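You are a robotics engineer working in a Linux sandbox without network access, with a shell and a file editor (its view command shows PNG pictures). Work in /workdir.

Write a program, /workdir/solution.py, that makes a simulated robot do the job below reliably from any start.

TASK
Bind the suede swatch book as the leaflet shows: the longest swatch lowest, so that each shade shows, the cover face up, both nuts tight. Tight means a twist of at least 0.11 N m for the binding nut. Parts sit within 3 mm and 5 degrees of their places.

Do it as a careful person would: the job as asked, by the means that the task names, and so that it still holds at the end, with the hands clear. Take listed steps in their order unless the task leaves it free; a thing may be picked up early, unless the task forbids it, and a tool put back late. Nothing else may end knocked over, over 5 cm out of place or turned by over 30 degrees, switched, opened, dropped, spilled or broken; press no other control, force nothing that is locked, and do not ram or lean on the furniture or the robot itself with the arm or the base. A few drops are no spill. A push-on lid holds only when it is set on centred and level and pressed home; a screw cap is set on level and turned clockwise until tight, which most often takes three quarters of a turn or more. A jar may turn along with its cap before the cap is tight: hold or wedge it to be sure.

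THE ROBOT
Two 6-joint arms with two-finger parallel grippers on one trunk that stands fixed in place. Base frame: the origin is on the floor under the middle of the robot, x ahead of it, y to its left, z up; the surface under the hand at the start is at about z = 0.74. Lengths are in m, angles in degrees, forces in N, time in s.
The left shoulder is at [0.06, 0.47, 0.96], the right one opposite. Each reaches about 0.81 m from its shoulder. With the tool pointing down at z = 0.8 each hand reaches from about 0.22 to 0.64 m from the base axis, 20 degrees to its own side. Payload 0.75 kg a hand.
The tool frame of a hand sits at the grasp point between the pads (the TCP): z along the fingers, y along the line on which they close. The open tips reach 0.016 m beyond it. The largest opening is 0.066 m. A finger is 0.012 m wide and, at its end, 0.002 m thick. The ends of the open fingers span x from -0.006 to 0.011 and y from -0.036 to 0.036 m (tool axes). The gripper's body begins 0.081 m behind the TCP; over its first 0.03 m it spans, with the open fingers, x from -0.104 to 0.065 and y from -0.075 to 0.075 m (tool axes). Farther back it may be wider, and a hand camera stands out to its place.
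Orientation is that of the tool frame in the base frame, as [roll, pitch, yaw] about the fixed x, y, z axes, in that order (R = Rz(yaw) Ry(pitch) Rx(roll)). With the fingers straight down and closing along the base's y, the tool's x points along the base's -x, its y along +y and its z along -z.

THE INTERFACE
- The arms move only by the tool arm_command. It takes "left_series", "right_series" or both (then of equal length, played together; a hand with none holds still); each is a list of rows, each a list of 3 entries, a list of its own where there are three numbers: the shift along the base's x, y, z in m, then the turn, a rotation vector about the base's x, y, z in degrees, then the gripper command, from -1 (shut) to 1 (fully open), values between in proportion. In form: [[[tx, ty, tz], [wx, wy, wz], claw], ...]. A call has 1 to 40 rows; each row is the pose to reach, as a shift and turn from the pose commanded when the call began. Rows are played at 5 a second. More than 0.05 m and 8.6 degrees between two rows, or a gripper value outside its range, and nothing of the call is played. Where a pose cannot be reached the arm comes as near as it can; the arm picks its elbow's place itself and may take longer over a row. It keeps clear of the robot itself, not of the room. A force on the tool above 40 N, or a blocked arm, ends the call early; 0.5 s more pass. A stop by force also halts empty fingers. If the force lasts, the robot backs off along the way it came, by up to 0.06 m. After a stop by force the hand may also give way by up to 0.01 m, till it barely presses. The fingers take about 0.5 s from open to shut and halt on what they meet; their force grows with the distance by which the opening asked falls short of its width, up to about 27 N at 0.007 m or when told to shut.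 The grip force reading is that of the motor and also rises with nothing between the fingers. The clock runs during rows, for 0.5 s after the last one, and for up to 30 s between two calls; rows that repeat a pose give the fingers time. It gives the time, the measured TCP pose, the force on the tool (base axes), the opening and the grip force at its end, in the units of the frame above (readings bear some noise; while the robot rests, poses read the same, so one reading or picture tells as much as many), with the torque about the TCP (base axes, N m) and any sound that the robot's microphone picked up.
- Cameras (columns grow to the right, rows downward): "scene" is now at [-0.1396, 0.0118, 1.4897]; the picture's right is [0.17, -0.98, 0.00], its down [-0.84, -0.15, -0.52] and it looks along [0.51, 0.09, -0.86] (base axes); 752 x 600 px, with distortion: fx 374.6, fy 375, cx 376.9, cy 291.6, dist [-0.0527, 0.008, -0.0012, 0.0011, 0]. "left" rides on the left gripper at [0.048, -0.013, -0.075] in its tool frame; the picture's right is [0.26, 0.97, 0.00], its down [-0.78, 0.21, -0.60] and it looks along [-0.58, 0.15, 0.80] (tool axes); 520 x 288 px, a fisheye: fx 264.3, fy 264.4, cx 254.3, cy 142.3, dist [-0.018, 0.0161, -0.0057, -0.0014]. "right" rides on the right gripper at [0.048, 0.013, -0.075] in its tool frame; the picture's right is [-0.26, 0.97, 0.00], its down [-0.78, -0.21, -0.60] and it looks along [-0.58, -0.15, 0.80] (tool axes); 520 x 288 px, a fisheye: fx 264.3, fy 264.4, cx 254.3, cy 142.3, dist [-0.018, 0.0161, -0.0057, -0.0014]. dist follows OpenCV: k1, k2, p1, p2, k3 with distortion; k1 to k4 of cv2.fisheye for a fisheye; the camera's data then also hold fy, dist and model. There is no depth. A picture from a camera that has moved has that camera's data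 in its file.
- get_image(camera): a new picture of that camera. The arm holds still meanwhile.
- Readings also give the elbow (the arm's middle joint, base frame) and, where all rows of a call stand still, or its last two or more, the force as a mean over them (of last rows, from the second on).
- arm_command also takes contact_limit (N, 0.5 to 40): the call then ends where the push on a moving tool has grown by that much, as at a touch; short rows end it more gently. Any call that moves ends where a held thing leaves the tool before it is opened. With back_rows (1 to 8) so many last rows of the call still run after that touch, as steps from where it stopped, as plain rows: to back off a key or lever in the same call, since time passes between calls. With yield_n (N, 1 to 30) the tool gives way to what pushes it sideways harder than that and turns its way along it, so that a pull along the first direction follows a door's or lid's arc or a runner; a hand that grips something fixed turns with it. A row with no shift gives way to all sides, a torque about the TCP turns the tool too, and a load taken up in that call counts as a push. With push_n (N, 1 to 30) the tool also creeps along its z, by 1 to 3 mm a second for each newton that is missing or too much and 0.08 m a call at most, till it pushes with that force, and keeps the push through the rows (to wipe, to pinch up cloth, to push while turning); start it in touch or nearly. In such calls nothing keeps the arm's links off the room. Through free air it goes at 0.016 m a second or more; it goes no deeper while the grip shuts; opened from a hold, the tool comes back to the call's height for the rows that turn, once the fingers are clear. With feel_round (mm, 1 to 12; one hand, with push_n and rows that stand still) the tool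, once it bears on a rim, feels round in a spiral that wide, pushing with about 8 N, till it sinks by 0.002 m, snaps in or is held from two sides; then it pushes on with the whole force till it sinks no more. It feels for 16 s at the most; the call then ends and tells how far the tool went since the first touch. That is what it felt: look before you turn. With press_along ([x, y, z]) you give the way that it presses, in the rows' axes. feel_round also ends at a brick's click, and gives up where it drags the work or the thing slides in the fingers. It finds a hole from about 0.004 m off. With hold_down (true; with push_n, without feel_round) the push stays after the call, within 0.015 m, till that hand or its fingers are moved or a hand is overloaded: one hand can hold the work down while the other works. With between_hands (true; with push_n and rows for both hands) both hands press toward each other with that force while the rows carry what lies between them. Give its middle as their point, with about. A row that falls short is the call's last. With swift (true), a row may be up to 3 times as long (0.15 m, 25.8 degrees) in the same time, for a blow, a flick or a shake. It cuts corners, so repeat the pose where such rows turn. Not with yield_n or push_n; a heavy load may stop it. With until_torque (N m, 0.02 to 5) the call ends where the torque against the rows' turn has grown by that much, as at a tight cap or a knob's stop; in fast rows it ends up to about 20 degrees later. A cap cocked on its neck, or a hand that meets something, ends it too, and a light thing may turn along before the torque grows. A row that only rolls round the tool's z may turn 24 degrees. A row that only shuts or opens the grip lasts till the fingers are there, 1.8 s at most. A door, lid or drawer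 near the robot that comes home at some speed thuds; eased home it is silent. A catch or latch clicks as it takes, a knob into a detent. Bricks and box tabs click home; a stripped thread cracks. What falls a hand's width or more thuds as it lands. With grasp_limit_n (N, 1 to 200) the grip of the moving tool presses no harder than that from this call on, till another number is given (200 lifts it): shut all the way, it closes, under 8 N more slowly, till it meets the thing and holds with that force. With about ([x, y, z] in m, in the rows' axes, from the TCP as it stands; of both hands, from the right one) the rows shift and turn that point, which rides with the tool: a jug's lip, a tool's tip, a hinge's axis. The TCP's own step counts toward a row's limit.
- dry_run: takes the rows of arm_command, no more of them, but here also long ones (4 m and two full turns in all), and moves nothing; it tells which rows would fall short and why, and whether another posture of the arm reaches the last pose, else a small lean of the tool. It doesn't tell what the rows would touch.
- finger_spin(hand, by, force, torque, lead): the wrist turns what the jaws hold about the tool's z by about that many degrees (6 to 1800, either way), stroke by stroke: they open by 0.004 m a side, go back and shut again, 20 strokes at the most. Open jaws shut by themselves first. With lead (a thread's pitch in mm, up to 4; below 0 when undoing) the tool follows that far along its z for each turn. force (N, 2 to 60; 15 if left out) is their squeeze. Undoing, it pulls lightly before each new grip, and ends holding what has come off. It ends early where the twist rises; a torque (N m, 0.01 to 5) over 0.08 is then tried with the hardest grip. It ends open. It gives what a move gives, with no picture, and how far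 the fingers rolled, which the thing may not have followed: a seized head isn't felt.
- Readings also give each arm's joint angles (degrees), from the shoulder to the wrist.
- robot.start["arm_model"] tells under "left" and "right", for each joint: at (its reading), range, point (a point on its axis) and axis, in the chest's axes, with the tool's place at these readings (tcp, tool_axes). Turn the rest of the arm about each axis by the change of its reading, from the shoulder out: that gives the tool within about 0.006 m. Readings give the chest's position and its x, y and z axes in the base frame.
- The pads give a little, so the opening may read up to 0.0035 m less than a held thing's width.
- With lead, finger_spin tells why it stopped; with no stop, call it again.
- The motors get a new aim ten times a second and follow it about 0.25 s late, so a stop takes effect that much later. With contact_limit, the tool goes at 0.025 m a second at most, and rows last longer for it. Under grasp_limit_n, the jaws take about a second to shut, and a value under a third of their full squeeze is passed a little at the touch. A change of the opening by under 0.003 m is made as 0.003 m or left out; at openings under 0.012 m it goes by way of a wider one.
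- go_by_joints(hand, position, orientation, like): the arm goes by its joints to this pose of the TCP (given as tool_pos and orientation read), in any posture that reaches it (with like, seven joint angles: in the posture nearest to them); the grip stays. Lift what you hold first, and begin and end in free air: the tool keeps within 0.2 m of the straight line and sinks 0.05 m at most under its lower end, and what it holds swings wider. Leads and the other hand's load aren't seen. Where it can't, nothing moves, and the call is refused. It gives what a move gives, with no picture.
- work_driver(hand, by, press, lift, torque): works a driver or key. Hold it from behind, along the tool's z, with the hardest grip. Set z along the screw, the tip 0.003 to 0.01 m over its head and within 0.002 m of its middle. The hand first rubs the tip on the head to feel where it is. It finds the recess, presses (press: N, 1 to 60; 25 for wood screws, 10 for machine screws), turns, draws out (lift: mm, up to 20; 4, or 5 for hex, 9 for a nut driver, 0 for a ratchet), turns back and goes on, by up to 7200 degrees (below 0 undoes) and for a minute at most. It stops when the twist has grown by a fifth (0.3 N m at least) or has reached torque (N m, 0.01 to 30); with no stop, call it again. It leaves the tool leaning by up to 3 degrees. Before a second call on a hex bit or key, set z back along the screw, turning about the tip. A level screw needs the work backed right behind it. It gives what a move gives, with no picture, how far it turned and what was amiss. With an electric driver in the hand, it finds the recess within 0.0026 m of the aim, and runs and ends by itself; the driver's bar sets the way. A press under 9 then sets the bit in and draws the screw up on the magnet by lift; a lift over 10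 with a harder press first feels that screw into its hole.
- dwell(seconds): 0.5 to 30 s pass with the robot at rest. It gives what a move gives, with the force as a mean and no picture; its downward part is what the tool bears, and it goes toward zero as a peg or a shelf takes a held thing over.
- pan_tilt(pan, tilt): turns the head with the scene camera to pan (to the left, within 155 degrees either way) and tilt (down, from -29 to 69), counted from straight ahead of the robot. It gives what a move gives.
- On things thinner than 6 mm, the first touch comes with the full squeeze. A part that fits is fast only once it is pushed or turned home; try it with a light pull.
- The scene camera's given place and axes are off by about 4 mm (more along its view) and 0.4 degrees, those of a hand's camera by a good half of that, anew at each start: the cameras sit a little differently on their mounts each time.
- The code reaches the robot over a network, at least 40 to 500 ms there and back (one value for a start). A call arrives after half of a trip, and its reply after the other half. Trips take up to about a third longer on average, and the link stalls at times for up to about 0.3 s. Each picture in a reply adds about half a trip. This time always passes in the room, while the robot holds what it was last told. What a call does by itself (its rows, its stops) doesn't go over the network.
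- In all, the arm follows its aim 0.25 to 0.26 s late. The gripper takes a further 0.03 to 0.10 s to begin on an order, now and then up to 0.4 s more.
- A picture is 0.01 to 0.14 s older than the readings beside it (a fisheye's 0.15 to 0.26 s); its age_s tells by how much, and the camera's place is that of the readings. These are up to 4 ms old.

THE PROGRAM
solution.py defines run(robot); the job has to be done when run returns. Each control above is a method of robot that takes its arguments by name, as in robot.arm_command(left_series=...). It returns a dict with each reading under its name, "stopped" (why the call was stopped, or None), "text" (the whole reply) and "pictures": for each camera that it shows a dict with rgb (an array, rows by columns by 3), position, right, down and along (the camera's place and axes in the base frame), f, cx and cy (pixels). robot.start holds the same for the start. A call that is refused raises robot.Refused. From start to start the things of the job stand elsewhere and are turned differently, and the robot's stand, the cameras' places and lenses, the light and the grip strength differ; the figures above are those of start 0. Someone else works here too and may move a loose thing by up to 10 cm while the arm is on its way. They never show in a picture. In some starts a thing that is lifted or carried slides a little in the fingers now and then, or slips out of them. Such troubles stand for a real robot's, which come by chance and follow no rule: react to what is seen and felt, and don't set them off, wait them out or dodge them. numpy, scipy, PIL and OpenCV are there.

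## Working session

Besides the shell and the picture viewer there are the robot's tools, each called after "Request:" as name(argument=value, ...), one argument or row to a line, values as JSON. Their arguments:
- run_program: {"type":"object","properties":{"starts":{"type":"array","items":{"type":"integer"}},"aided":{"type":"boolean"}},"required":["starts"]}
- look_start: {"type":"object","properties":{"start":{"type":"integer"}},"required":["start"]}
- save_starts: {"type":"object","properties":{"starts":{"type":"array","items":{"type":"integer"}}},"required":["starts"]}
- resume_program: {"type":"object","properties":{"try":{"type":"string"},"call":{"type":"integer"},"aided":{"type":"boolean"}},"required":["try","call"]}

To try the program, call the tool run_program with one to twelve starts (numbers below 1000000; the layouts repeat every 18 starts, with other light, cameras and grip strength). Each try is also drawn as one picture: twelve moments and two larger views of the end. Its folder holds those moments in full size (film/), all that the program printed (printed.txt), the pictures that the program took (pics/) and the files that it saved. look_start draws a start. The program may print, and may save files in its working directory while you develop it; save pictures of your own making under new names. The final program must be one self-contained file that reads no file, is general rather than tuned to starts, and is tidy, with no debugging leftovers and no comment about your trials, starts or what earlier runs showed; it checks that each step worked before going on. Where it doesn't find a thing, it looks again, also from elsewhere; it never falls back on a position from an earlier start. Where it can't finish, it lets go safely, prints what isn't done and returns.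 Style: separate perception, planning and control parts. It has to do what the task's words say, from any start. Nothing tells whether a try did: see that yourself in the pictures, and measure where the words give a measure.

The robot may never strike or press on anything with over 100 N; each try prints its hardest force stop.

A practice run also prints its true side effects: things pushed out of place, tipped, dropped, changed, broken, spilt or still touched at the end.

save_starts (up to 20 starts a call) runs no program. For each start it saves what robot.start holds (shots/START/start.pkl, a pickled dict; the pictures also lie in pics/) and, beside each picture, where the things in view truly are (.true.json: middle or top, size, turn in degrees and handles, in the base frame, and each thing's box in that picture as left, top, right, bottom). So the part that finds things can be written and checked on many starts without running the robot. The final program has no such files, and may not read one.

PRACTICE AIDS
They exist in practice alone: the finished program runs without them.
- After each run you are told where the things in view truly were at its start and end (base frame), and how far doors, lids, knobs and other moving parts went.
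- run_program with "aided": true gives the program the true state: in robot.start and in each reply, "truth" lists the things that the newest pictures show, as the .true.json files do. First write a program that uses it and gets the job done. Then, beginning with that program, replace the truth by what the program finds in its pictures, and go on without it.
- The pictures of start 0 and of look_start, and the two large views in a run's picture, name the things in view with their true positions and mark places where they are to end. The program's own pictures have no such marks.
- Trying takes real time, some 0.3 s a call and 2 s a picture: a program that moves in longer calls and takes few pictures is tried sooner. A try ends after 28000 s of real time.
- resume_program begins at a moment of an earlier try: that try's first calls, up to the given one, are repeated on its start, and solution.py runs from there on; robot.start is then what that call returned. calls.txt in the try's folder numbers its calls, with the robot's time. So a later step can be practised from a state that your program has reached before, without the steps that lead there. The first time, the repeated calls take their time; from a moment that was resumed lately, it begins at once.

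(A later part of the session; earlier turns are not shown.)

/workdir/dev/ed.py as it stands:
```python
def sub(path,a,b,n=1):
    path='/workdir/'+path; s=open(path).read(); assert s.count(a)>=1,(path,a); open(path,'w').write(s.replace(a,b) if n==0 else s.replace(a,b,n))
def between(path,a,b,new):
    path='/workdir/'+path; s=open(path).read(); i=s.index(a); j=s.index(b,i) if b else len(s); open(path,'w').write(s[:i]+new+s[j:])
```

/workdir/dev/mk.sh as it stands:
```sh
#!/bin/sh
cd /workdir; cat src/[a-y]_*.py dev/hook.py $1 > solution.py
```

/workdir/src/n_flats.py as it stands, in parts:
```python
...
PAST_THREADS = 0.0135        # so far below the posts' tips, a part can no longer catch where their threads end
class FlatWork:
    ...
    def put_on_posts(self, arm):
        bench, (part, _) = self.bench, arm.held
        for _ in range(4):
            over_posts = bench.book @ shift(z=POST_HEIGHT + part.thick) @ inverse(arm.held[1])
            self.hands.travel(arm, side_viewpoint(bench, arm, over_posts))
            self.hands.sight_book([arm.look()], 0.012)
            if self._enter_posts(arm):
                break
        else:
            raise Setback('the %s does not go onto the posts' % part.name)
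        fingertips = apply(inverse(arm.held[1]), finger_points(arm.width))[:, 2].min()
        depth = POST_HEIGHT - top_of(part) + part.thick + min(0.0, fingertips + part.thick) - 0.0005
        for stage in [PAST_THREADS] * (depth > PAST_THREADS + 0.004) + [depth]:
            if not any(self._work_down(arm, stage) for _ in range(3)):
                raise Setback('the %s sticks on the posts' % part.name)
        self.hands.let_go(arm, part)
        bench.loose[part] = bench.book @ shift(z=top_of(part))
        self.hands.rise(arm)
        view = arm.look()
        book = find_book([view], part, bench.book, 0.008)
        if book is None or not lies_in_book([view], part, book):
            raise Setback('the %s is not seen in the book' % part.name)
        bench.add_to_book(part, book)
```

```bash
cd /workdir/dev && python3 - <<'E'
from ed import *
sub('../src/n_flats.py',"for stage in [PAST_THREADS] * (depth > PAST_THREADS + 0.004) + [depth]:","for stage in (PAST_THREADS, depth) if depth > PAST_THREADS + 0.004 else (depth,):")
E
cd /workdir && dev/mk.sh dev/none.py && cat dev/hook.py && grep -n "afresh\|SETBACK\|=====" runs/046_start0/trace.txt | cut -c1-200
```

```text
import pickle,time as _time,traceback
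LOG=[]; NV=[0]
np.set_printoptions(precision=1,suppress=True,linewidth=220,floatmode='fixed')
def show(F): return np.array([*(F[:3,3]*1000),*np.degrees(turn_of(F[:3,:3]@about(2,-yaw_of(F))))[:2],np.degrees(yaw_of(F))])
def sg(g): return np.array([*(g[:3]*1000),*np.degrees(g[3:])])
TRACE=[]
def tr(*a): TRACE.append(' '.join(str(x) for x in a))
_look=Arm.look
def look(self,*a,**k):
    v=_look(self,*a,**k); v.n=NV[0]; NV[0]+=1
    LOG.append(('view',self.side,{x:y for x,y in v.__dict__.items() if x!='smooth'},self.tool,self.width,self.reply['time']))
    if not v.fixed: tr('  view',v.n,'not fixed')
    return v
Arm.look=look
def save(): pickle.dump(LOG,open('log.pkl','wb')); open('trace.txt','w').write('\n'.join(TRACE)+'\n')
LASTFIT=[None]
_sup=supported
def supported(fit,*d): LASTFIT[0]=fit; return _sup(fit,*d)
def _wrapfind(name):
    f=globals()[name]
    def g(view,*a):
        r=f(view,*a); guess=[x for x in a if isinstance(x,np.ndarray)][0]; fit=LASTFIT[0]
        view=view[-1] if isinstance(view,list) else view; view=getattr(view,'view',view); LOG.append(('find',name,view.n,[getattr(x,'name',x) for x in a],r))
        tr('  %s v%d %s'%(name,view.n,getattr(a[0],'name','')),'NONE' if r is None else show(inverse(guess)@r),' '.join('%.2f'%fit.support(k) for k in range(6)))
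        return r
    globals()[name]=g
for _n in ('find_flat','find_held','find_book','find_nut','find_nut_on_post','find_astray'): _wrapfind(_n)
_lib=lies_in_book
def lies_in_book(view,part,book):
    r=_lib(view,part,book); f=LASTFIT[0]; tr('  lies_in_book',r,show(inverse(book@shift(z=top_of(part)))@f.frame),'%.2f'%f.support(0,1)); return r
_wig=Arm.wiggle
def wiggle(self,a): _wig(self,a); tr('    wiggle F',self.force)
Arm.wiggle=wiggle
_glide=Arm.glide
def glide(self,target,point,*a,**k):
    _glide(self,target,point,*a,**k); tr('    glide z%.1f'%((target[2,3]-MAT_Z)*1000),show(inverse(target)@self.tool@point),'F',self.force)
Arm.glide=glide
def _wrapm(cls,name):
    f=getattr(cls,name)
    def g(self,*a,**k):
        arm=[x for x in a if isinstance(x,Arm)]
        tr(name,*[getattr(x,'name',None) or x.side for x in a if isinstance(x,(Arm,Flat))],*(['t=%.0f'%arm[0].reply['time'],'stretch %.3f'%arm[0].kin.stretch(arm[0].joints)] if arm else []))
        try: r=f(self,*a,**k)
        except Exception as e: tr(' !',name,repr(e)); raise
        if r is not None: tr(' ->',name,r)
        return r
    setattr(cls,name,g)
for _c,_ns in ((Hands,('lay_down','calibrate')),(FlatWork,('take','_enter_posts','put_on_posts','_work_down')),(NutWork,('hold_book','take','_enter_post','start_on_post','_wrench','tighten'))):
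    for _n in _ns: _wrapm(_c,_n)
def tru(reply): return [int(t['yaw']) for t in reply.get('truth') or [] if ('nut' in t['name'] and t['centre'][2]>.76) or 'plate'==t['name'][-5:]] or ''
_roll=Arm.roll
def roll(self,angle,point=None):
    _roll(self,angle,point); tr('    roll %.0f to %.0f Tz %.2f Fz %.0f w %.1f'%(np.degrees(angle),np.degrees(self.joints[5]),self.twist,self.force[2],self.width*1000),'g%.0f'%self.reply[self.side+'_finger_force'],tru(self.reply),*[v for k,v in self.reply.items() if 'sound' in k])
Arm.roll=roll
_wb=NutWork._wind_back
def _wind_back(self,hold,post,nut):
    r=_wb(self,hold,post,nut); tr('  left %.1f'%((self.bench.capped[post]-NUT_SEAT)*1000),'off post',(r[:2,3]-self.bench.post_tip(post)[:2,3])*1000,'holder',(apply(hold.holder.tool,TIP)-apply(self.bench.book@hold.pose,TIP))*1000); return r
NutWork._wind_back=_wind_back
def dump(job,path):
    r=job.hands.robot; job.hands.robot=None; keep=[a.reply for a in job.arms]
    st={'arms':[{k:(v.__dict__ if k in('calibration','lattice') else v) for k,v in a.__dict__.items() if k not in('robot','kin','reply','held','last_view')} for a in job.arms]}
    job.hands.robot=r
    for a,d in zip(job.arms,st['arms']): d['held']=a.held and ((PILE+[NUT]).index(a.held[0]),a.held[1])
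    for a in st['arms']: a['calibration']={k:v for k,v in a['calibration'].items() if k!='kinematics'}
    b=job.bench; st.update(kin=[a.kin.__dict__ for a in job.arms],book=b.book,leaflet=b.leaflet,top=PILE.index(b.top),loose={PILE.index(p):f for p,f in b.loose.items()},nuts=b.nuts,capped=b.capped,
        stands={PILE.index(p):[x.__dict__ for x in s] for p,s in b.stands.items()},head=job.hands.head_error,ready=job.ready,tight=job.tight,holding=job.hands.holding and job.hands.holding.side,working=job.hands.working and job.hands.working.side)
    pickle.dump(st,open(path,'wb'))
def restore(robot,st):
    def mk(cls,d): o=cls.__new__(cls); o.__dict__.update(d); return o
    lat=mk(Lattice,st['arms'][0]['lattice']); arms=[]
    for d,k in zip(st['arms'],st['kin']):
        kin=mk(Kinematics,dict({'mirror':np.ones(6)},**k)); a=mk(Arm,dict({'shunned':[]},**d)); a.robot,a.kin,a.lattice,a.held=robot,kin,lat,None; a.calibration=mk(Calibration,dict(d['calibration'],kinematics=kin)); a.reply={'time':0}; a.held=d.get('held') and ((PILE+[NUT])[d['held'][0]],d['held'][1]); arms.append(a)
    b=Bench(); b.capped=st.get('capped',{}); b.book,b.leaflet,b.top,b.nuts=st['book'],st['leaflet'],PILE[st['top']],st['nuts']; b.loose={PILE[i]:f for i,f in st['loose'].items()}; b.stands={PILE[i]:[mk(Block,x) for x in s] for i,s in st['stands'].items()}
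    h=mk(Hands,dict(robot=robot,bench=b,holding={'left':arms[0],'right':arms[1],None:None}[st.get('holding')],arms=arms,head_error=st['head'],working={'left':arms[0],'right':arms[1],None:None}[st['working']]))
    return mk(Job,dict(hands=h,bench=b,arms=arms,ready=st.get('ready',True),tight=st.get('tight',set()),flats=FlatWork(h),nuts=NutWork(h)))

JOB=[None]
def things(reply,names=None): return '; '.join('%s %d %d %d y%d t%d'%(t['name'].split()[0] if 'nut' not in t['name'] else 'nut',*[1000*c for c in t['centre']],t['yaw'],t.get('tilt',0)) for t in reply.get('truth') or [] if 'rack' not in t['name'] and 'rest' not in t['name'] and 'leaflet' not in t['name'])
_persist=Job._persist
def persist(self,step,*a):
    JOB[0]=self; name=step.__name__+''.join(str(getattr(x,'name',x)).split()[0] for x in a); t=max(x.reply['time'] for x in self.arms)
    tr('=====',name,'t=%.1f'%t)
    if self.bench.book is not None and self.ready: dump(self,'st%s.pkl'%name)
    return _persist(self,step,*a)
Job._persist=persist
_afresh=Job._start_afresh
def afresh(self):
    t=max(x.reply['time'] for x in self.arms); print('  at t=%.1f'%t); tr('##### afresh t=%.1f'%t,things(max((x.reply for x in self.arms),key=lambda r:r['time']))); dump(self,'af%d.pkl'%t)
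    return _afresh(self)
Job._start_afresh=afresh
_stock=Job._take_stock
def stock(self):
    r=_stock(self); b=self.bench; tr('stock book',None if r is None else show(r)[[0,1,5]],*['%s %s'%(p.name.split()[0],show(f@shift(p.middle))[[0,1,2,5]]) for p,f in b.loose.items()],'nuts',*[n[:2,3]*1000 for n in b.nuts]); return r
Job._take_stock=stock
_sinit=Survey.__init__
def sinit(self,view,*a):
    if not hasattr(view,'n'): view.n=NV[0]; NV[0]+=1; LOG.append(('view','scene',{x:y for x,y in view.__dict__.items() if x!='smooth'},None,0,0))
    tr('  survey v%d'%view.n); _sinit(self,view,*a)
Survey.__init__=sinit
_Sinit=Setback.__init__
def Sinit(self,*a): _Sinit(self,*a); tr('  SETBACK',*a)
Setback.__init__=Sinit
_run=run
def run(robot):
    try: _run(robot)
    except Exception: print(traceback.format_exc()[-700:])
    finally: save()
1:===== _get_ready t=5.8
7:===== _bindbrown t=84.3
16:  SETBACK the left arm did not finish its move: stopped in row 9 (left hand): the held thing left the tool; the commanded pose is now the measured one
18:##### afresh t=120.6 back 394 80 763 y141 t0; brown 466 -147 758 y-93 t0; red 405 328 758 y-84 t0; orange 316 -140 758 y-93 t0; beige 554 343 758 y-84 t0; green 330 320 758 y-84 t0; blue 541 -150 7Traceback (most recent call last):
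  File "<stdin>", line 2, in <module>
  File "/workdir/dev/ed.py", line 2, in sub
    path='/workdir/'+path; s=open(path).read(); assert s.count(a)>=1,(path,a); open(path,'w').write(s.replace(a,b) if n==0 else s.replace(a,b,n))
                             ~~~~^^^^^^
FileNotFoundError: [Errno 2] No such file or directory: '/workdir/../src/n_flats.py'
```

Request:
run_program(
  starts=[0,1,2,4],
  aided=true,
)

```text
start 0: the program ran to its end; ended at 190 s after 73 calls; force stops 0; side effects: sb brown is still touched; picture: runs/047_start0/film.png
truly, at the start (base frame, m): back board middle [0.397, 0.086, 0.763], turned 144.0 degrees; brown swatch middle [0.466, -0.147, 0.758], turned -93.0 degrees; red swatch middle [0.405, 0.328, 0.758], turned -84.0 degrees; orange swatch middle [0.316, -0.14, 0.758], turned -93.0 degrees; beige swatch middle [0.554, 0.343, 0.758], turned -84.0 degrees; green swatch middle [0.33, 0.32, 0.758], turned -84.0 degrees; blue swatch middle [0.541, -0.15, 0.758], turned -93.0 degrees; grey swatch middle [0.48, 0.335, 0.758], turned -84.0 degrees; front cover middle [0.391, -0.143, 0.758], turned -93.0 degrees; binding plate middle [0.524, 0.06, 0.757], turned -91.0 degrees; binding nut middle [0.348, 0.222, 0.746], turned 4.0 degrees; binding nut middle [0.576, 0.032, 0.746], turned 52.0 degrees; swatch rack middle [0.429, -0.145, 0.748], turned -93.0 degrees; plate rest middle [0.524, 0.06, 0.747], turned -91.0 degrees; swatch rack middle [0.442, 0.332, 0.748], turned -84.0 degrees; swatch book leaflet middle [0.679, 0.07, 0.885], turned -90.0 degrees
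truly, at the end (base frame, m): back board middle [0.315, 0.044, 0.763], turned -90.0 degrees; brown swatch middle [0.316, 0.047, 0.783], turned -90.0 degrees; red swatch middle [0.405, 0.328, 0.758], turned -84.0 degrees; orange swatch middle [0.316, -0.14, 0.758], turned -93.0 degrees; beige swatch middle [0.554, 0.343, 0.758], turned -84.0 degrees; green swatch middle [0.33, 0.32, 0.758], turned -84.0 degrees; blue swatch middle [0.541, -0.15, 0.758], turned -93.0 degrees; grey swatch middle [0.48, 0.335, 0.758], turned -84.0 degrees; front cover middle [0.391, -0.143, 0.758], turned -93.0 degrees; binding plate middle [0.524, 0.06, 0.757], turned -91.0 degrees; binding nut middle [0.348, 0.222, 0.746], turned 4.0 degrees; binding nut middle [0.576, 0.032, 0.746], turned 52.0 degrees; plate rest middle [0.524, 0.06, 0.747], turned -91.0 degrees; swatch rack middle [0.429, -0.145, 0.748], turned -93.0 degrees; swatch rack middle [0.442, 0.332, 0.748], turned -84.0 degrees; brass letter middle [0.392, 0.502, 0.763], turned -90.0 degrees
ne 2342, in do
    if not self._persist(*step):
           ~~~~~~~~~~~~~^^^^^^^
  File "solution.py", line 2437, in persist
    return _persist(self,step,*a)
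  File "solution.py", line 2323, in _persist
    step(*arguments)
    ~~~~^^^^^^^^^^^^
  File "solution.py", line 2275, in _bind
    self.flats.put_on_posts(arm)
    ~~~~~~~~~~~~~~~~~~~~~~~^^^^^
  File "solution.py", line 2396, in g
    try: r=f(self,*a,**k)
           ~^^^^^^^^^^^^^
  File "solution.py", line 1990, in put_on_posts
    for stage in [PAST_THREADS] * (depth > PAST_THREADS + 0.004) + [depth]:
                 ~~~~~~~~~~~~~~~^~~~~~~~~~~~~~~~~~~~~~~~~~~~~~~~
TypeError: can't multiply sequence by non-int of type 'numpy.bool'

start 1: the program ran to its end; ended at 181 s after 73 calls; force stops 0; side effects: sb brown is still touched; picture: runs/047_start1/film.png
truly, at the start (base frame, m): back board middle [0.446, 0.062, 0.763], turned 76.0 degrees; brown swatch middle [0.466, -0.187, 0.758], turned -89.0 degrees; red swatch middle [0.379, 0.259, 0.758], turned -95.0 degrees; orange swatch middle [0.316, -0.19, 0.758], turned -89.0 degrees; beige swatch middle [0.528, 0.246, 0.758], turned -95.0 degrees; green swatch middle [0.304, 0.266, 0.758], turned -95.0 degrees; blue swatch middle [0.541, -0.186, 0.758], turned -89.0 degrees; grey swatch middle [0.454, 0.253, 0.758], turned -95.0 degrees; front cover middle [0.391, -0.189, 0.758], turned -89.0 degrees; binding plate middle [0.528, 0.016, 0.757], turned -88.0 degrees; binding nut middle [0.301, -0.067, 0.746], turned -86.0 degrees; binding nut middle [0.327, 0.046, 0.746], turned -24.0 degrees; swatch rack middle [0.428, -0.188, 0.748], turned -89.0 degrees; swatch rack middle [0.416, 0.256, 0.748], turned -95.0 degrees; plate rest middle [0.528, 0.016, 0.747], turned -88.0 degrees; swatch book leaflet middle [0.67, 0.042, 0.885], turned -93.0 degrees
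truly, at the end (base frame, m): back board middle [0.386, 0.039, 0.763], turned -105.0 degrees; brown swatch middle [0.386, 0.04, 0.783], turned -105.0 degrees; red swatch middle [0.379, 0.259, 0.758], turned -95.0 degrees; orange swatch middle [0.315, -0.191, 0.758], turned -89.0 degrees; beige swatch middle [0.528, 0.246, 0.758], turned -95.0 degrees; green swatch middle [0.304, 0.266, 0.758], turned -95.0 degrees; grey swatch middle [0.454, 0.253, 0.758], turned -95.0 degrees; front cover middle [0.39, -0.189, 0.758], turned -89.0 degrees; binding plate middle [0.528, 0.016, 0.757], turned -88.0 degrees; binding nut middle [0.301, -0.067, 0.746], turned -86.0 degrees; binding nut middle [0.327, 0.046, 0.746], turned -24.0 degrees; plate rest middle [0.528, 0.016, 0.747], turned -88.0 degrees; swatch rack middle [0.416, 0.256, 0.748], turned -95.0 degrees; swatch rack middle [0.428, -0.189, 0.748], turned -89.0 degrees; swatch book leaflet middle [0.67, 0.042, 0.885], turned -93.0 degrees; brass letter middle [0.392, 0.452, 0.763], turned -90.0 degrees
ne 2342, in do
    if not self._persist(*step):
           ~~~~~~~~~~~~~^^^^^^^
  File "solution.py", line 2437, in persist
    return _persist(self,step,*a)
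  File "solution.py", line 2323, in _persist
    step(*arguments)
    ~~~~^^^^^^^^^^^^
  File "solution.py", line 2275, in _bind
    self.flats.put_on_posts(arm)
    ~~~~~~~~~~~~~~~~~~~~~~~^^^^^
  File "solution.py", line 2396, in g
    try: r=f(self,*a,**k)
           ~^^^^^^^^^^^^^
  File "solution.py", line 1990, in put_on_posts
    for stage in [PAST_THREADS] * (depth > PAST_THREADS + 0.004) + [depth]:
                 ~~~~~~~~~~~~~~~^~~~~~~~~~~~~~~~~~~~~~~~~~~~~~~~
TypeError: can't multiply sequence by non-int of type 'numpy.bool'

start 2: the program ran to its end; ended at 124 s after 58 calls; force stops 0; side effects: sb brown is still touched; picture: runs/047_start2/film.png
truly, at the start (base frame, m): back board middle [0.354, 0.109, 0.763], turned -102.0 degrees; brown swatch middle [0.467, -0.094, 0.758], turned -89.0 degrees; red swatch middle [0.383, 0.343, 0.758], turned -71.0 degrees; orange swatch middle [0.317, -0.097, 0.758], turned -89.0 degrees; beige swatch middle [0.525, 0.392, 0.758], turned -71.0 degrees; green swatch middle [0.312, 0.319, 0.758], turned -71.0 degrees; blue swatch middle [0.542, -0.092, 0.758], turned -89.0 degrees; grey swatch middle [0.454, 0.368, 0.758], turned -71.0 degrees; front cover middle [0.392, -0.095, 0.758], turned -89.0 degrees; binding plate middle [0.528, 0.146, 0.757], turned -89.0 degrees; binding nut middle [0.438, 0.128, 0.746], turned -137.0 degrees; binding nut middle [0.613, -0.146, 0.746], turned -29.0 degrees; swatch rack middle [0.429, -0.095, 0.748], turned -89.0 degrees; plate rest middle [0.528, 0.146, 0.747], turned -89.0 degrees; swatch rack middle [0.419, 0.355, 0.748], turned -71.0 degrees; swatch book leaflet middle [0.661, 0.175, 0.885], turned -90.0 degrees
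truly, at the end (base frame, m): back board middle [0.354, 0.109, 0.763], turned -102.0 degrees; brown swatch middle [0.355, 0.111, 0.783], turned -102.0 degrees; red swatch middle [0.383, 0.343, 0.758], turned -71.0 degrees; orange swatch middle [0.317, -0.097, 0.758], turned -89.0 degrees; beige swatch middle [0.525, 0.392, 0.758], turned -71.0 degrees; green swatch middle [0.312, 0.319, 0.758], turned -71.0 degrees; blue swatch middle [0.542, -0.092, 0.758], turned -89.0 degrees; grey swatch middle [0.454, 0.368, 0.758], turned -71.0 degrees; front cover middle [0.392, -0.095, 0.758], turned -89.0 degrees; binding plate middle [0.528, 0.146, 0.757], turned -89.0 degrees; binding nut middle [0.438, 0.128, 0.746], turned -137.0 degrees; binding nut middle [0.613, -0.146, 0.746], turned -29.0 degrees; plate rest middle [0.528, 0.146, 0.747], turned -89.0 degrees; swatch rack middle [0.419, 0.355, 0.748], turned -71.0 degrees; swatch book leaflet middle [0.661, 0.175, 0.885], turned -90.0 degrees; swatch rack middle [0.429, -0.095, 0.748], turned -89.0 degrees
ne 2342, in do
    if not self._persist(*step):
           ~~~~~~~~~~~~~^^^^^^^
  File "solution.py", line 2437, in persist
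    return _persist(self,step,*a)
  File "solution.py", line 2323, in _persist
    step(*arguments)
    ~~~~^^^^^^^^^^^^
  File "solution.py", line 2275, in _bind
    self.flats.put_on_posts(arm)
    ~~~~~~~~~~~~~~~~~~~~~~~^^^^^
  File "solution.py", line 2396, in g
    try: r=f(self,*a,**k)
           ~^^^^^^^^^^^^^
  File "solution.py", line 1990, in put_on_posts
    for stage in [PAST_THREADS] * (depth > PAST_THREADS + 0.004) + [depth]:
                 ~~~~~~~~~~~~~~~^~~~~~~~~~~~~~~~~~~~~~~~~~~~~~~~
TypeError: can't multiply sequence by non-int of type 'numpy.bool'

start 4: the program ran to its end; ended at 167 s after 76 calls; force stops 0; side effects: sb brown is still touched; picture: runs/047_start4/film.png
truly, at the start (base frame, m): back board middle [0.322, 0.152, 0.763], turned 100.0 degrees; brown swatch middle [0.428, -0.125, 0.758], turned -95.0 degrees; red swatch middle [0.35, 0.343, 0.758], turned -92.0 degrees; orange swatch middle [0.278, -0.112, 0.758], turned -95.0 degrees; beige swatch middle [0.5, 0.336, 0.758], turned -92.0 degrees; green swatch middle [0.275, 0.346, 0.758], turned -92.0 degrees; blue swatch middle [0.502, -0.132, 0.758], turned -95.0 degrees; grey swatch middle [0.425, 0.339, 0.758], turned -92.0 degrees; front cover middle [0.353, -0.119, 0.758], turned -95.0 degrees; binding plate middle [0.506, 0.058, 0.757], turned -84.0 degrees; binding nut middle [0.414, 0.121, 0.746], turned -161.0 degrees; binding nut middle [0.407, 0.165, 0.746], turned 150.0 degrees; swatch rack middle [0.39, -0.122, 0.748], turned -95.0 degrees; swatch rack middle [0.387, 0.341, 0.748], turned -92.0 degrees; swatch book leaflet middle [0.628, 0.081, 0.885], turned -89.0 degrees; plate rest middle [0.506, 0.058, 0.747], turned -84.0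 degrees
truly, at the end (base frame, m): back board middle [0.327, 0.072, 0.763], turned -105.0 degrees; brown swatch middle [0.326, 0.074, 0.783], turned -105.0 degrees; red swatch middle [0.35, 0.343, 0.758], turned -92.0 degrees; orange swatch middle [0.278, -0.112, 0.758], turned -95.0 degrees; beige swatch middle [0.5, 0.336, 0.758], turned -92.0 degrees; green swatch middle [0.275, 0.346, 0.758], turned -92.0 degrees; blue swatch middle [0.502, -0.132, 0.758], turned -95.0 degrees; grey swatch middle [0.425, 0.339, 0.758], turned -92.0 degrees; front cover middle [0.353, -0.119, 0.758], turned -95.0 degrees; binding plate middle [0.506, 0.058, 0.757], turned -84.0 degrees; binding nut middle [0.414, 0.121, 0.746], turned -161.0 degrees; binding nut middle [0.407, 0.165, 0.746], turned 150.0 degrees; plate rest middle [0.506, 0.058, 0.747], turned -84.0 degrees; swatch rack middle [0.39, -0.122, 0.748], turned -95.0 degrees; swatch rack middle [0.387, 0.341, 0.748], turned -92.0 degrees; swatch book leaflet middle [0.628, 0.081, 0.885], turned -89.0 degrees
ne 2342, in do
    if not self._persist(*step):
           ~~~~~~~~~~~~~^^^^^^^
  File "solution.py", line 2437, in persist
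    return _persist(self,step,*a)
  File "solution.py", line 2323, in _persist
    step(*arguments)
    ~~~~^^^^^^^^^^^^
  File "solution.py", line 2275, in _bind
    self.flats.put_on_posts(arm)
    ~~~~~~~~~~~~~~~~~~~~~~~^^^^^
  File "solution.py", line 2396, in g
    try: r=f(self,*a,**k)
           ~^^^^^^^^^^^^^
  File "solution.py", line 1990, in put_on_posts
    for stage in [PAST_THREADS] * (depth > PAST_THREADS + 0.004) + [depth]:
                 ~~~~~~~~~~~~~~~^~~~~~~~~~~~~~~~~~~~~~~~~~~~~~~~
TypeError: can't multiply sequence by non-int of type 'numpy.bool'
```

```bash
cd /workdir/dev && python3 - <<'E'
from ed import *
sub('src/n_flats.py',"for stage in [PAST_THREADS] * (depth > PAST_THREADS + 0.004) + [depth]:","for stage in (PAST_THREADS, depth) if depth > PAST_THREADS + 0.004 else (depth,):")
E
cd /workdir && dev/mk.sh dev/none.py && grep -n "for stage in" solution.py; python3 -m pyflakes solution.py 2>&1 | head; sed -n 1,60p runs/046_start0/trace.txt | cut -c1-220
```

```text
1990:        for stage in (PAST_THREADS, depth) if depth > PAST_THREADS + 0.004 else (depth,):
python3.13: No module named pyflakes
===== _get_ready t=5.8
  survey v0
stock book [435.4  65.7 143.9] brown [ 462.8 -134.9  759.2  -92.3] red [400.1 337.6 759.2 -83.8] orange [ 313.9 -129.7  759.2  -92.0] beige [550.0 354.0 759.2 -84.0] green [325.2 329.3 759.2 -84.1] blue [ 537.7 -137.6  7
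calibrate right t=6 stretch 0.347
calibrate left t=4 stretch 0.347
  find_book v10 back board [-16.9  13.1   0.0  -0.0   0.0  -0.4] 0.97 0.95 0.97 0.98 0.66 0.63
===== _bindbrown t=84.3
take left back board t=84 stretch 0.508
  find_flat v11 back board [ 0.0  0.1 -0.3 -0.1 -0.1 -0.1] 0.97 0.94 nan 0.96 0.51 0.71
  find_flat v12 back board [ 0.1  0.0  0.0  0.0 -0.1 -0.0] 0.97 0.95 nan 0.96 0.79 0.68
    glide z10.0 [-0.8 -1.1 -0.0 -0.1 -0.0  0.1] F [-1.9  1.7  2.6]
    glide z5.0 [ 0.7 -0.6 -1.6 -0.1 -0.4 -0.1] F [-4.0  3.4  2.3]
    glide z1.0 [-0.2  1.1  0.2  0.4 -0.2  0.0] F [-2.7  2.4  2.5]
  find_held v13 back board [-0.8  0.3  0.1 -0.1  0.1 -0.7] 0.97 0.95 nan nan 0.91 0.68
lay_down left t=117 stretch 0.502
  SETBACK the left arm did not finish its move: stopped in row 9 (left hand): the held thing left the tool; the commanded pose is now the measured one
 ! lay_down Setback('the left arm did not finish its move: stopped in row 9 (left hand): the held thing left the tool; the commanded pose is now the measured one')
##### afresh t=120.6 back 394 80 763 y141 t0; brown 466 -147 758 y-93 t0; red 405 328 758 y-84 t0; orange 316 -140 758 y-93 t0; beige 554 343 758 y-84 t0; green 330 320 758 y-84 t0; blue 541 -150 758 y-93 t0; grey 480 33
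  survey v14
stock book [437.0  37.2 141.4] brown [ 469.0 -155.1  759.2  -92.3] red [406.3 317.4 759.2 -83.8] orange [ 320.0 -149.9  759.2  -92.0] beige [556.2 333.8 759.2 -84.0] green [331.3 309.1 759.2 -84.1] blue [ 543.8 -157.9  7
  survey v15
  survey v16
  find_astray v16 brown swatch [ 1.3 -0.7 -0.4  0.2 -0.0 -0.3] 0.66 0.80 0.97 0.95 0.61 0.54
  find_book v18 back board [-1.1  9.3  0.0  0.0  0.0 -2.5] 0.97 0.95 0.97 0.98 0.54 0.69
take left back board t=181 stretch 0.512
  find_flat v19 back board [-0.2 -0.0 -0.4  0.1  0.1 -0.1] 0.95 0.97 0.88 nan 0.73 0.71
  find_flat v20 back board [ 0.0  0.1  0.3 -0.0  0.0 -0.0] 0.94 0.97 0.88 nan 0.73 0.62
    glide z9.2 [-0.1  0.1  0.7 -0.1 -0.1  0.1] F [-1.6  4.0  2.7]
    glide z4.2 [ 0.7 -0.2  1.0 -0.2 -0.3 -0.2] F [-3.0  4.0  2.4]
    glide z0.2 [ 0.4  0.0 -0.3 -0.2 -0.3  0.0] F [-3.9  3.8  2.4]
  find_held v21 back board [-0.2  0.2  0.1  0.3 -0.0 -0.3] 0.93 0.97 0.88 nan 0.71 0.62
lay_down left t=209 stretch 0.534
  find_held v22 back board [ 0.1  0.2  0.1 -0.0  0.2  0.0] 0.93 0.98 0.90 nan 0.76 0.69
    glide z14.0 [-0.5  0.2 -0.1 -0.2  0.3 -0.1] F [-1.9  3.4  1.7]
    glide z9.0 [ 1.2  1.2 -0.2  0.1 -0.2  0.0] F [ 1.2 -1.8  1.1]
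    glide z6.0 [ 0.4  0.2  1.4 -0.2  0.1 -0.1] F [-2.5  2.5  1.6]
take right brown swatch t=164 stretch 0.347
  find_flat v23 brown swatch [-0.1 -0.0 -0.1  0.0 -0.2  0.0] 0.65 0.81 0.96 0.95 0.47 0.60
  find_flat v24 brown swatch [-0.0 -0.0  0.1 -0.0 -0.1  0.0] 0.62 0.77 0.97 nan 0.61 0.65
    glide z23.1 [ 0.5 -0.2 -1.9 -0.6 -0.6 -0.6] F [-3.8 -2.7  1.0]
    glide z18.1 [ 0.6 -0.2 -0.7 -0.5 -0.6 -0.4] F [-5.9 -2.9  2.5]
    glide z14.1 [ 0.5 -0.3 -0.1 -0.5 -0.7 -0.4] F [-5.9 -4.2  2.8]
  find_held v25 brown swatch [-1.2  0.1  0.3  0.0  0.1  0.1] 0.60 0.68 0.98 nan 0.67 0.61
put_on_posts right t=262 stretch 0.496
  find_book v26 back board [ 0.2 -1.1  0.0  0.0  0.0 -0.2] 0.76 0.90 0.87 0.94 0.68 0.80
_enter_posts right t=267 stretch 0.556
  find_held v27 brown swatch [ 0.2  0.0 -0.1  0.1  0.3 -0.1] 0.96 0.97 0.98 nan 0.52 0.57
    glide z60.3 [ 0.1  1.2 -1.0  0.6 -0.9 -0.3] F [-4.0 -8.5  0.8]
    glide z55.3 [-0.4  0.8  0.1  0.5 -0.8 -0.2] F [-3.5 -7.3  1.9]
    glide z52.3 [-0.6 -0.2 -1.1  0.1 -1.3  0.0] F [ -6.1 -10.2   1.2]
_work_down right t=279 stretch 0.544
    glide z43.8 [-2.3  1.6  4.8  0.4 -1.2  0.1] F [-3.4 -6.7  4.2]
    wiggle F [-4.7 -7.2  2.0]
  find_held v28 brown swatch [-0.0  0.0  0.1  0.1  0.6  0.1] 0.93 0.97 0.98 nan 0.64 0.57
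 -> _work_down True
 -> _enter_posts True
 ! put_on_posts TypeError("can't multiply sequence by non-int of type 'numpy.bool'")
```

Request:
run_program(
  starts=[0,1,2,4],
  aided=true,
)

```text
start 0: the program ran to its end; ended at 212 s after 83 calls; force stops 0; side effects: none; picture: runs/048_start0/film.png
truly, at the start (base frame, m): back board middle [0.397, 0.086, 0.763], turned 144.0 degrees; brown swatch middle [0.466, -0.147, 0.758], turned -93.0 degrees; red swatch middle [0.405, 0.328, 0.758], turned -84.0 degrees; orange swatch middle [0.316, -0.14, 0.758], turned -93.0 degrees; beige swatch middle [0.554, 0.343, 0.758], turned -84.0 degrees; green swatch middle [0.33, 0.32, 0.758], turned -84.0 degrees; blue swatch middle [0.541, -0.15, 0.758], turned -93.0 degrees; grey swatch middle [0.48, 0.335, 0.758], turned -84.0 degrees; front cover middle [0.391, -0.143, 0.758], turned -93.0 degrees; binding plate middle [0.524, 0.06, 0.757], turned -91.0 degrees; binding nut middle [0.348, 0.222, 0.746], turned 4.0 degrees; binding nut middle [0.576, 0.032, 0.746], turned 52.0 degrees; swatch rack middle [0.429, -0.145, 0.748], turned -93.0 degrees; plate rest middle [0.524, 0.06, 0.747], turned -91.0 degrees; swatch rack middle [0.442, 0.332, 0.748], turned -84.0 degrees; swatch book leaflet middle [0.679, 0.07, 0.885], turned -90.0 degrees
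truly, at the end (base frame, m): back board middle [0.315, 0.046, 0.763], turned -90.0 degrees; brown swatch middle [0.316, 0.048, 0.748], turned -90.0 degrees; red swatch middle [0.405, 0.328, 0.758], turned -84.0 degrees; orange swatch middle [0.316, -0.14, 0.758], turned -93.0 degrees; beige swatch middle [0.554, 0.343, 0.758], turned -84.0 degrees; green swatch middle [0.33, 0.32, 0.758], turned -84.0 degrees; grey swatch middle [0.48, 0.335, 0.758], turned -84.0 degrees; front cover middle [0.391, -0.143, 0.758], turned -93.0 degrees; binding plate middle [0.524, 0.06, 0.757], turned -91.0 degrees; binding nut middle [0.348, 0.222, 0.746], turned 4.0 degrees; binding nut middle [0.576, 0.032, 0.746], turned 52.0 degrees; plate rest middle [0.524, 0.06, 0.747], turned -91.0 degrees; swatch rack middle [0.429, -0.145, 0.748], turned -93.0 degrees; swatch rack middle [0.442, 0.332, 0.748], turned -84.0 degrees; brass letter middle [0.392, 0.502, 0.763], turned -90.0 degrees; brass type middle [0.392, 0.554, 0.763], turned -90.0 degrees
ile "solution.py", line 2383, in lies_in_book
    r=_lib(view,part,book); f=LASTFIT[0]; tr('  lies_in_book',r,show(inverse(book@shift(z=top_of(part)))@f.frame),'%.2f'%f.support(0,1)); return r
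  File "solution.py", line 971, in lies_in_book
    fit = Fit([view], part.sides, seat, (0.001, 0.001, 0.003, 0.01, 0.05, 0.02))
  File "solution.py", line 496, in __init__
    found = [self._matches(view, outline, span) for view in views]
             ~~~~~~~~~~~~~^^^^^^^^^^^^^^^^^^^^^
  File "solution.py", line 508, in _matches
    rows = outline(apply(inverse(self.frame), view.pose[:3, 3]))
                                              ^^^^^^^^^
AttributeError: 'list' object has no attribute 'pose'

start 1: the program ran to its end; ended at 198 s after 84 calls; force stops 0; side effects: none; picture: runs/048_start1/film.png
truly, at the start (base frame, m): back board middle [0.446, 0.062, 0.763], turned 76.0 degrees; brown swatch middle [0.466, -0.187, 0.758], turned -89.0 degrees; red swatch middle [0.379, 0.259, 0.758], turned -95.0 degrees; orange swatch middle [0.316, -0.19, 0.758], turned -89.0 degrees; beige swatch middle [0.528, 0.246, 0.758], turned -95.0 degrees; green swatch middle [0.304, 0.266, 0.758], turned -95.0 degrees; blue swatch middle [0.541, -0.186, 0.758], turned -89.0 degrees; grey swatch middle [0.454, 0.253, 0.758], turned -95.0 degrees; front cover middle [0.391, -0.189, 0.758], turned -89.0 degrees; binding plate middle [0.528, 0.016, 0.757], turned -88.0 degrees; binding nut middle [0.301, -0.067, 0.746], turned -86.0 degrees; binding nut middle [0.327, 0.046, 0.746], turned -24.0 degrees; swatch rack middle [0.428, -0.188, 0.748], turned -89.0 degrees; swatch rack middle [0.416, 0.256, 0.748], turned -95.0 degrees; plate rest middle [0.528, 0.016, 0.747], turned -88.0 degrees; swatch book leaflet middle [0.67, 0.042, 0.885], turned -93.0 degrees
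truly, at the end (base frame, m): back board middle [0.386, 0.037, 0.763], turned -105.0 degrees; brown swatch middle [0.386, 0.04, 0.748], turned -106.0 degrees; red swatch middle [0.379, 0.259, 0.758], turned -95.0 degrees; orange swatch middle [0.316, -0.19, 0.758], turned -89.0 degrees; beige swatch middle [0.528, 0.246, 0.758], turned -95.0 degrees; green swatch middle [0.304, 0.266, 0.758], turned -95.0 degrees; blue swatch middle [0.541, -0.186, 0.758], turned -89.0 degrees; grey swatch middle [0.454, 0.253, 0.758], turned -95.0 degrees; front cover middle [0.391, -0.189, 0.758], turned -89.0 degrees; binding plate middle [0.528, 0.016, 0.757], turned -88.0 degrees; binding nut middle [0.301, -0.067, 0.746], turned -86.0 degrees; binding nut middle [0.327, 0.046, 0.746], turned -24.0 degrees; plate rest middle [0.528, 0.016, 0.747], turned -88.0 degrees; swatch rack middle [0.416, 0.256, 0.748], turned -95.0 degrees; swatch book leaflet middle [0.67, 0.042, 0.885], turned -93.0 degrees; swatch rack middle [0.428, -0.188, 0.748], turned -89.0 degrees
ile "solution.py", line 2383, in lies_in_book
    r=_lib(view,part,book); f=LASTFIT[0]; tr('  lies_in_book',r,show(inverse(book@shift(z=top_of(part)))@f.frame),'%.2f'%f.support(0,1)); return r
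  File "solution.py", line 971, in lies_in_book
    fit = Fit([view], part.sides, seat, (0.001, 0.001, 0.003, 0.01, 0.05, 0.02))
  File "solution.py", line 496, in __init__
    found = [self._matches(view, outline, span) for view in views]
             ~~~~~~~~~~~~~^^^^^^^^^^^^^^^^^^^^^
  File "solution.py", line 508, in _matches
    rows = outline(apply(inverse(self.frame), view.pose[:3, 3]))
                                              ^^^^^^^^^
AttributeError: 'list' object has no attribute 'pose'

start 2: the program ran to its end; ended at 137 s after 66 calls; force stops 0; side effects: none; picture: runs/048_start2/film.png
truly, at the start (base frame, m): back board middle [0.354, 0.109, 0.763], turned -102.0 degrees; brown swatch middle [0.467, -0.094, 0.758], turned -89.0 degrees; red swatch middle [0.383, 0.343, 0.758], turned -71.0 degrees; orange swatch middle [0.317, -0.097, 0.758], turned -89.0 degrees; beige swatch middle [0.525, 0.392, 0.758], turned -71.0 degrees; green swatch middle [0.312, 0.319, 0.758], turned -71.0 degrees; blue swatch middle [0.542, -0.092, 0.758], turned -89.0 degrees; grey swatch middle [0.454, 0.368, 0.758], turned -71.0 degrees; front cover middle [0.392, -0.095, 0.758], turned -89.0 degrees; binding plate middle [0.528, 0.146, 0.757], turned -89.0 degrees; binding nut middle [0.438, 0.128, 0.746], turned -137.0 degrees; binding nut middle [0.613, -0.146, 0.746], turned -29.0 degrees; swatch rack middle [0.429, -0.095, 0.748], turned -89.0 degrees; plate rest middle [0.528, 0.146, 0.747], turned -89.0 degrees; swatch rack middle [0.419, 0.355, 0.748], turned -71.0 degrees; swatch book leaflet middle [0.661, 0.175, 0.885], turned -90.0 degrees
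truly, at the end (base frame, m): back board middle [0.355, 0.109, 0.763], turned -102.0 degrees; brown swatch middle [0.355, 0.112, 0.748], turned -103.0 degrees; red swatch middle [0.383, 0.343, 0.758], turned -71.0 degrees; orange swatch middle [0.317, -0.097, 0.758], turned -89.0 degrees; beige swatch middle [0.525, 0.392, 0.758], turned -71.0 degrees; green swatch middle [0.312, 0.319, 0.758], turned -71.0 degrees; blue swatch middle [0.542, -0.092, 0.758], turned -89.0 degrees; grey swatch middle [0.454, 0.368, 0.758], turned -71.0 degrees; front cover middle [0.392, -0.095, 0.758], turned -89.0 degrees; binding plate middle [0.528, 0.146, 0.757], turned -89.0 degrees; binding nut middle [0.438, 0.128, 0.746], turned -137.0 degrees; binding nut middle [0.613, -0.146, 0.746], turned -29.0 degrees; plate rest middle [0.528, 0.146, 0.747], turned -89.0 degrees; swatch rack middle [0.419, 0.355, 0.748], turned -71.0 degrees; swatch book leaflet middle [0.661, 0.175, 0.885], turned -90.0 degrees; swatch rack middle [0.429, -0.095, 0.748], turned -89.0 degrees
ile "solution.py", line 2383, in lies_in_book
    r=_lib(view,part,book); f=LASTFIT[0]; tr('  lies_in_book',r,show(inverse(book@shift(z=top_of(part)))@f.frame),'%.2f'%f.support(0,1)); return r
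  File "solution.py", line 971, in lies_in_book
    fit = Fit([view], part.sides, seat, (0.001, 0.001, 0.003, 0.01, 0.05, 0.02))
  File "solution.py", line 496, in __init__
    found = [self._matches(view, outline, span) for view in views]
             ~~~~~~~~~~~~~^^^^^^^^^^^^^^^^^^^^^
  File "solution.py", line 508, in _matches
    rows = outline(apply(inverse(self.frame), view.pose[:3, 3]))
                                              ^^^^^^^^^
AttributeError: 'list' object has no attribute 'pose'

start 4: the program ran to its end; ended at 205 s after 95 calls; force stops 0; side effects: none; picture: runs/048_start4/film.png
truly, at the start (base frame, m): back board middle [0.322, 0.152, 0.763], turned 100.0 degrees; brown swatch middle [0.428, -0.125, 0.758], turned -95.0 degrees; red swatch middle [0.35, 0.343, 0.758], turned -92.0 degrees; orange swatch middle [0.278, -0.112, 0.758], turned -95.0 degrees; beige swatch middle [0.5, 0.336, 0.758], turned -92.0 degrees; green swatch middle [0.275, 0.346, 0.758], turned -92.0 degrees; blue swatch middle [0.502, -0.132, 0.758], turned -95.0 degrees; grey swatch middle [0.425, 0.339, 0.758], turned -92.0 degrees; front cover middle [0.353, -0.119, 0.758], turned -95.0 degrees; binding plate middle [0.506, 0.058, 0.757], turned -84.0 degrees; binding nut middle [0.414, 0.121, 0.746], turned -161.0 degrees; binding nut middle [0.407, 0.165, 0.746], turned 150.0 degrees; swatch rack middle [0.39, -0.122, 0.748], turned -95.0 degrees; swatch rack middle [0.387, 0.341, 0.748], turned -92.0 degrees; swatch book leaflet middle [0.628, 0.081, 0.885], turned -89.0 degrees; plate rest middle [0.506, 0.058, 0.747], turned -84.0 degrees
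truly, at the end (base frame, m): back board middle [0.329, 0.074, 0.763], turned -106.0 degrees; brown swatch middle [0.329, 0.076, 0.748], turned -106.0 degrees; red swatch middle [0.35, 0.343, 0.758], turned -92.0 degrees; orange swatch middle [0.278, -0.112, 0.758], turned -95.0 degrees; beige swatch middle [0.5, 0.336, 0.758], turned -92.0 degrees; green swatch middle [0.275, 0.346, 0.758], turned -92.0 degrees; grey swatch middle [0.425, 0.339, 0.758], turned -92.0 degrees; front cover middle [0.353, -0.119, 0.758], turned -95.0 degrees; binding plate middle [0.506, 0.058, 0.757], turned -84.0 degrees; binding nut middle [0.414, 0.121, 0.746], turned -161.0 degrees; binding nut middle [0.407, 0.165, 0.746], turned 150.0 degrees; plate rest middle [0.506, 0.058, 0.747], turned -84.0 degrees; swatch rack middle [0.387, 0.341, 0.748], turned -92.0 degrees; swatch rack middle [0.39, -0.122, 0.748], turned -95.0 degrees; swatch book leaflet middle [0.628, 0.081, 0.885], turned -89.0 degrees; brass letter middle [0.342, 0.502, 0.763], turned -90.0 degrees
ile "solution.py", line 2383, in lies_in_book
    r=_lib(view,part,book); f=LASTFIT[0]; tr('  lies_in_book',r,show(inverse(book@shift(z=top_of(part)))@f.frame),'%.2f'%f.support(0,1)); return r
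  File "solution.py", line 971, in lies_in_book
    fit = Fit([view], part.sides, seat, (0.001, 0.001, 0.003, 0.01, 0.05, 0.02))
  File "solution.py", line 496, in __init__
    found = [self._matches(view, outline, span) for view in views]
             ~~~~~~~~~~~~~^^^^^^^^^^^^^^^^^^^^^
  File "solution.py", line 508, in _matches
    rows = outline(apply(inverse(self.frame), view.pose[:3, 3]))
                                              ^^^^^^^^^
AttributeError: 'list' object has no attribute 'pose'
```

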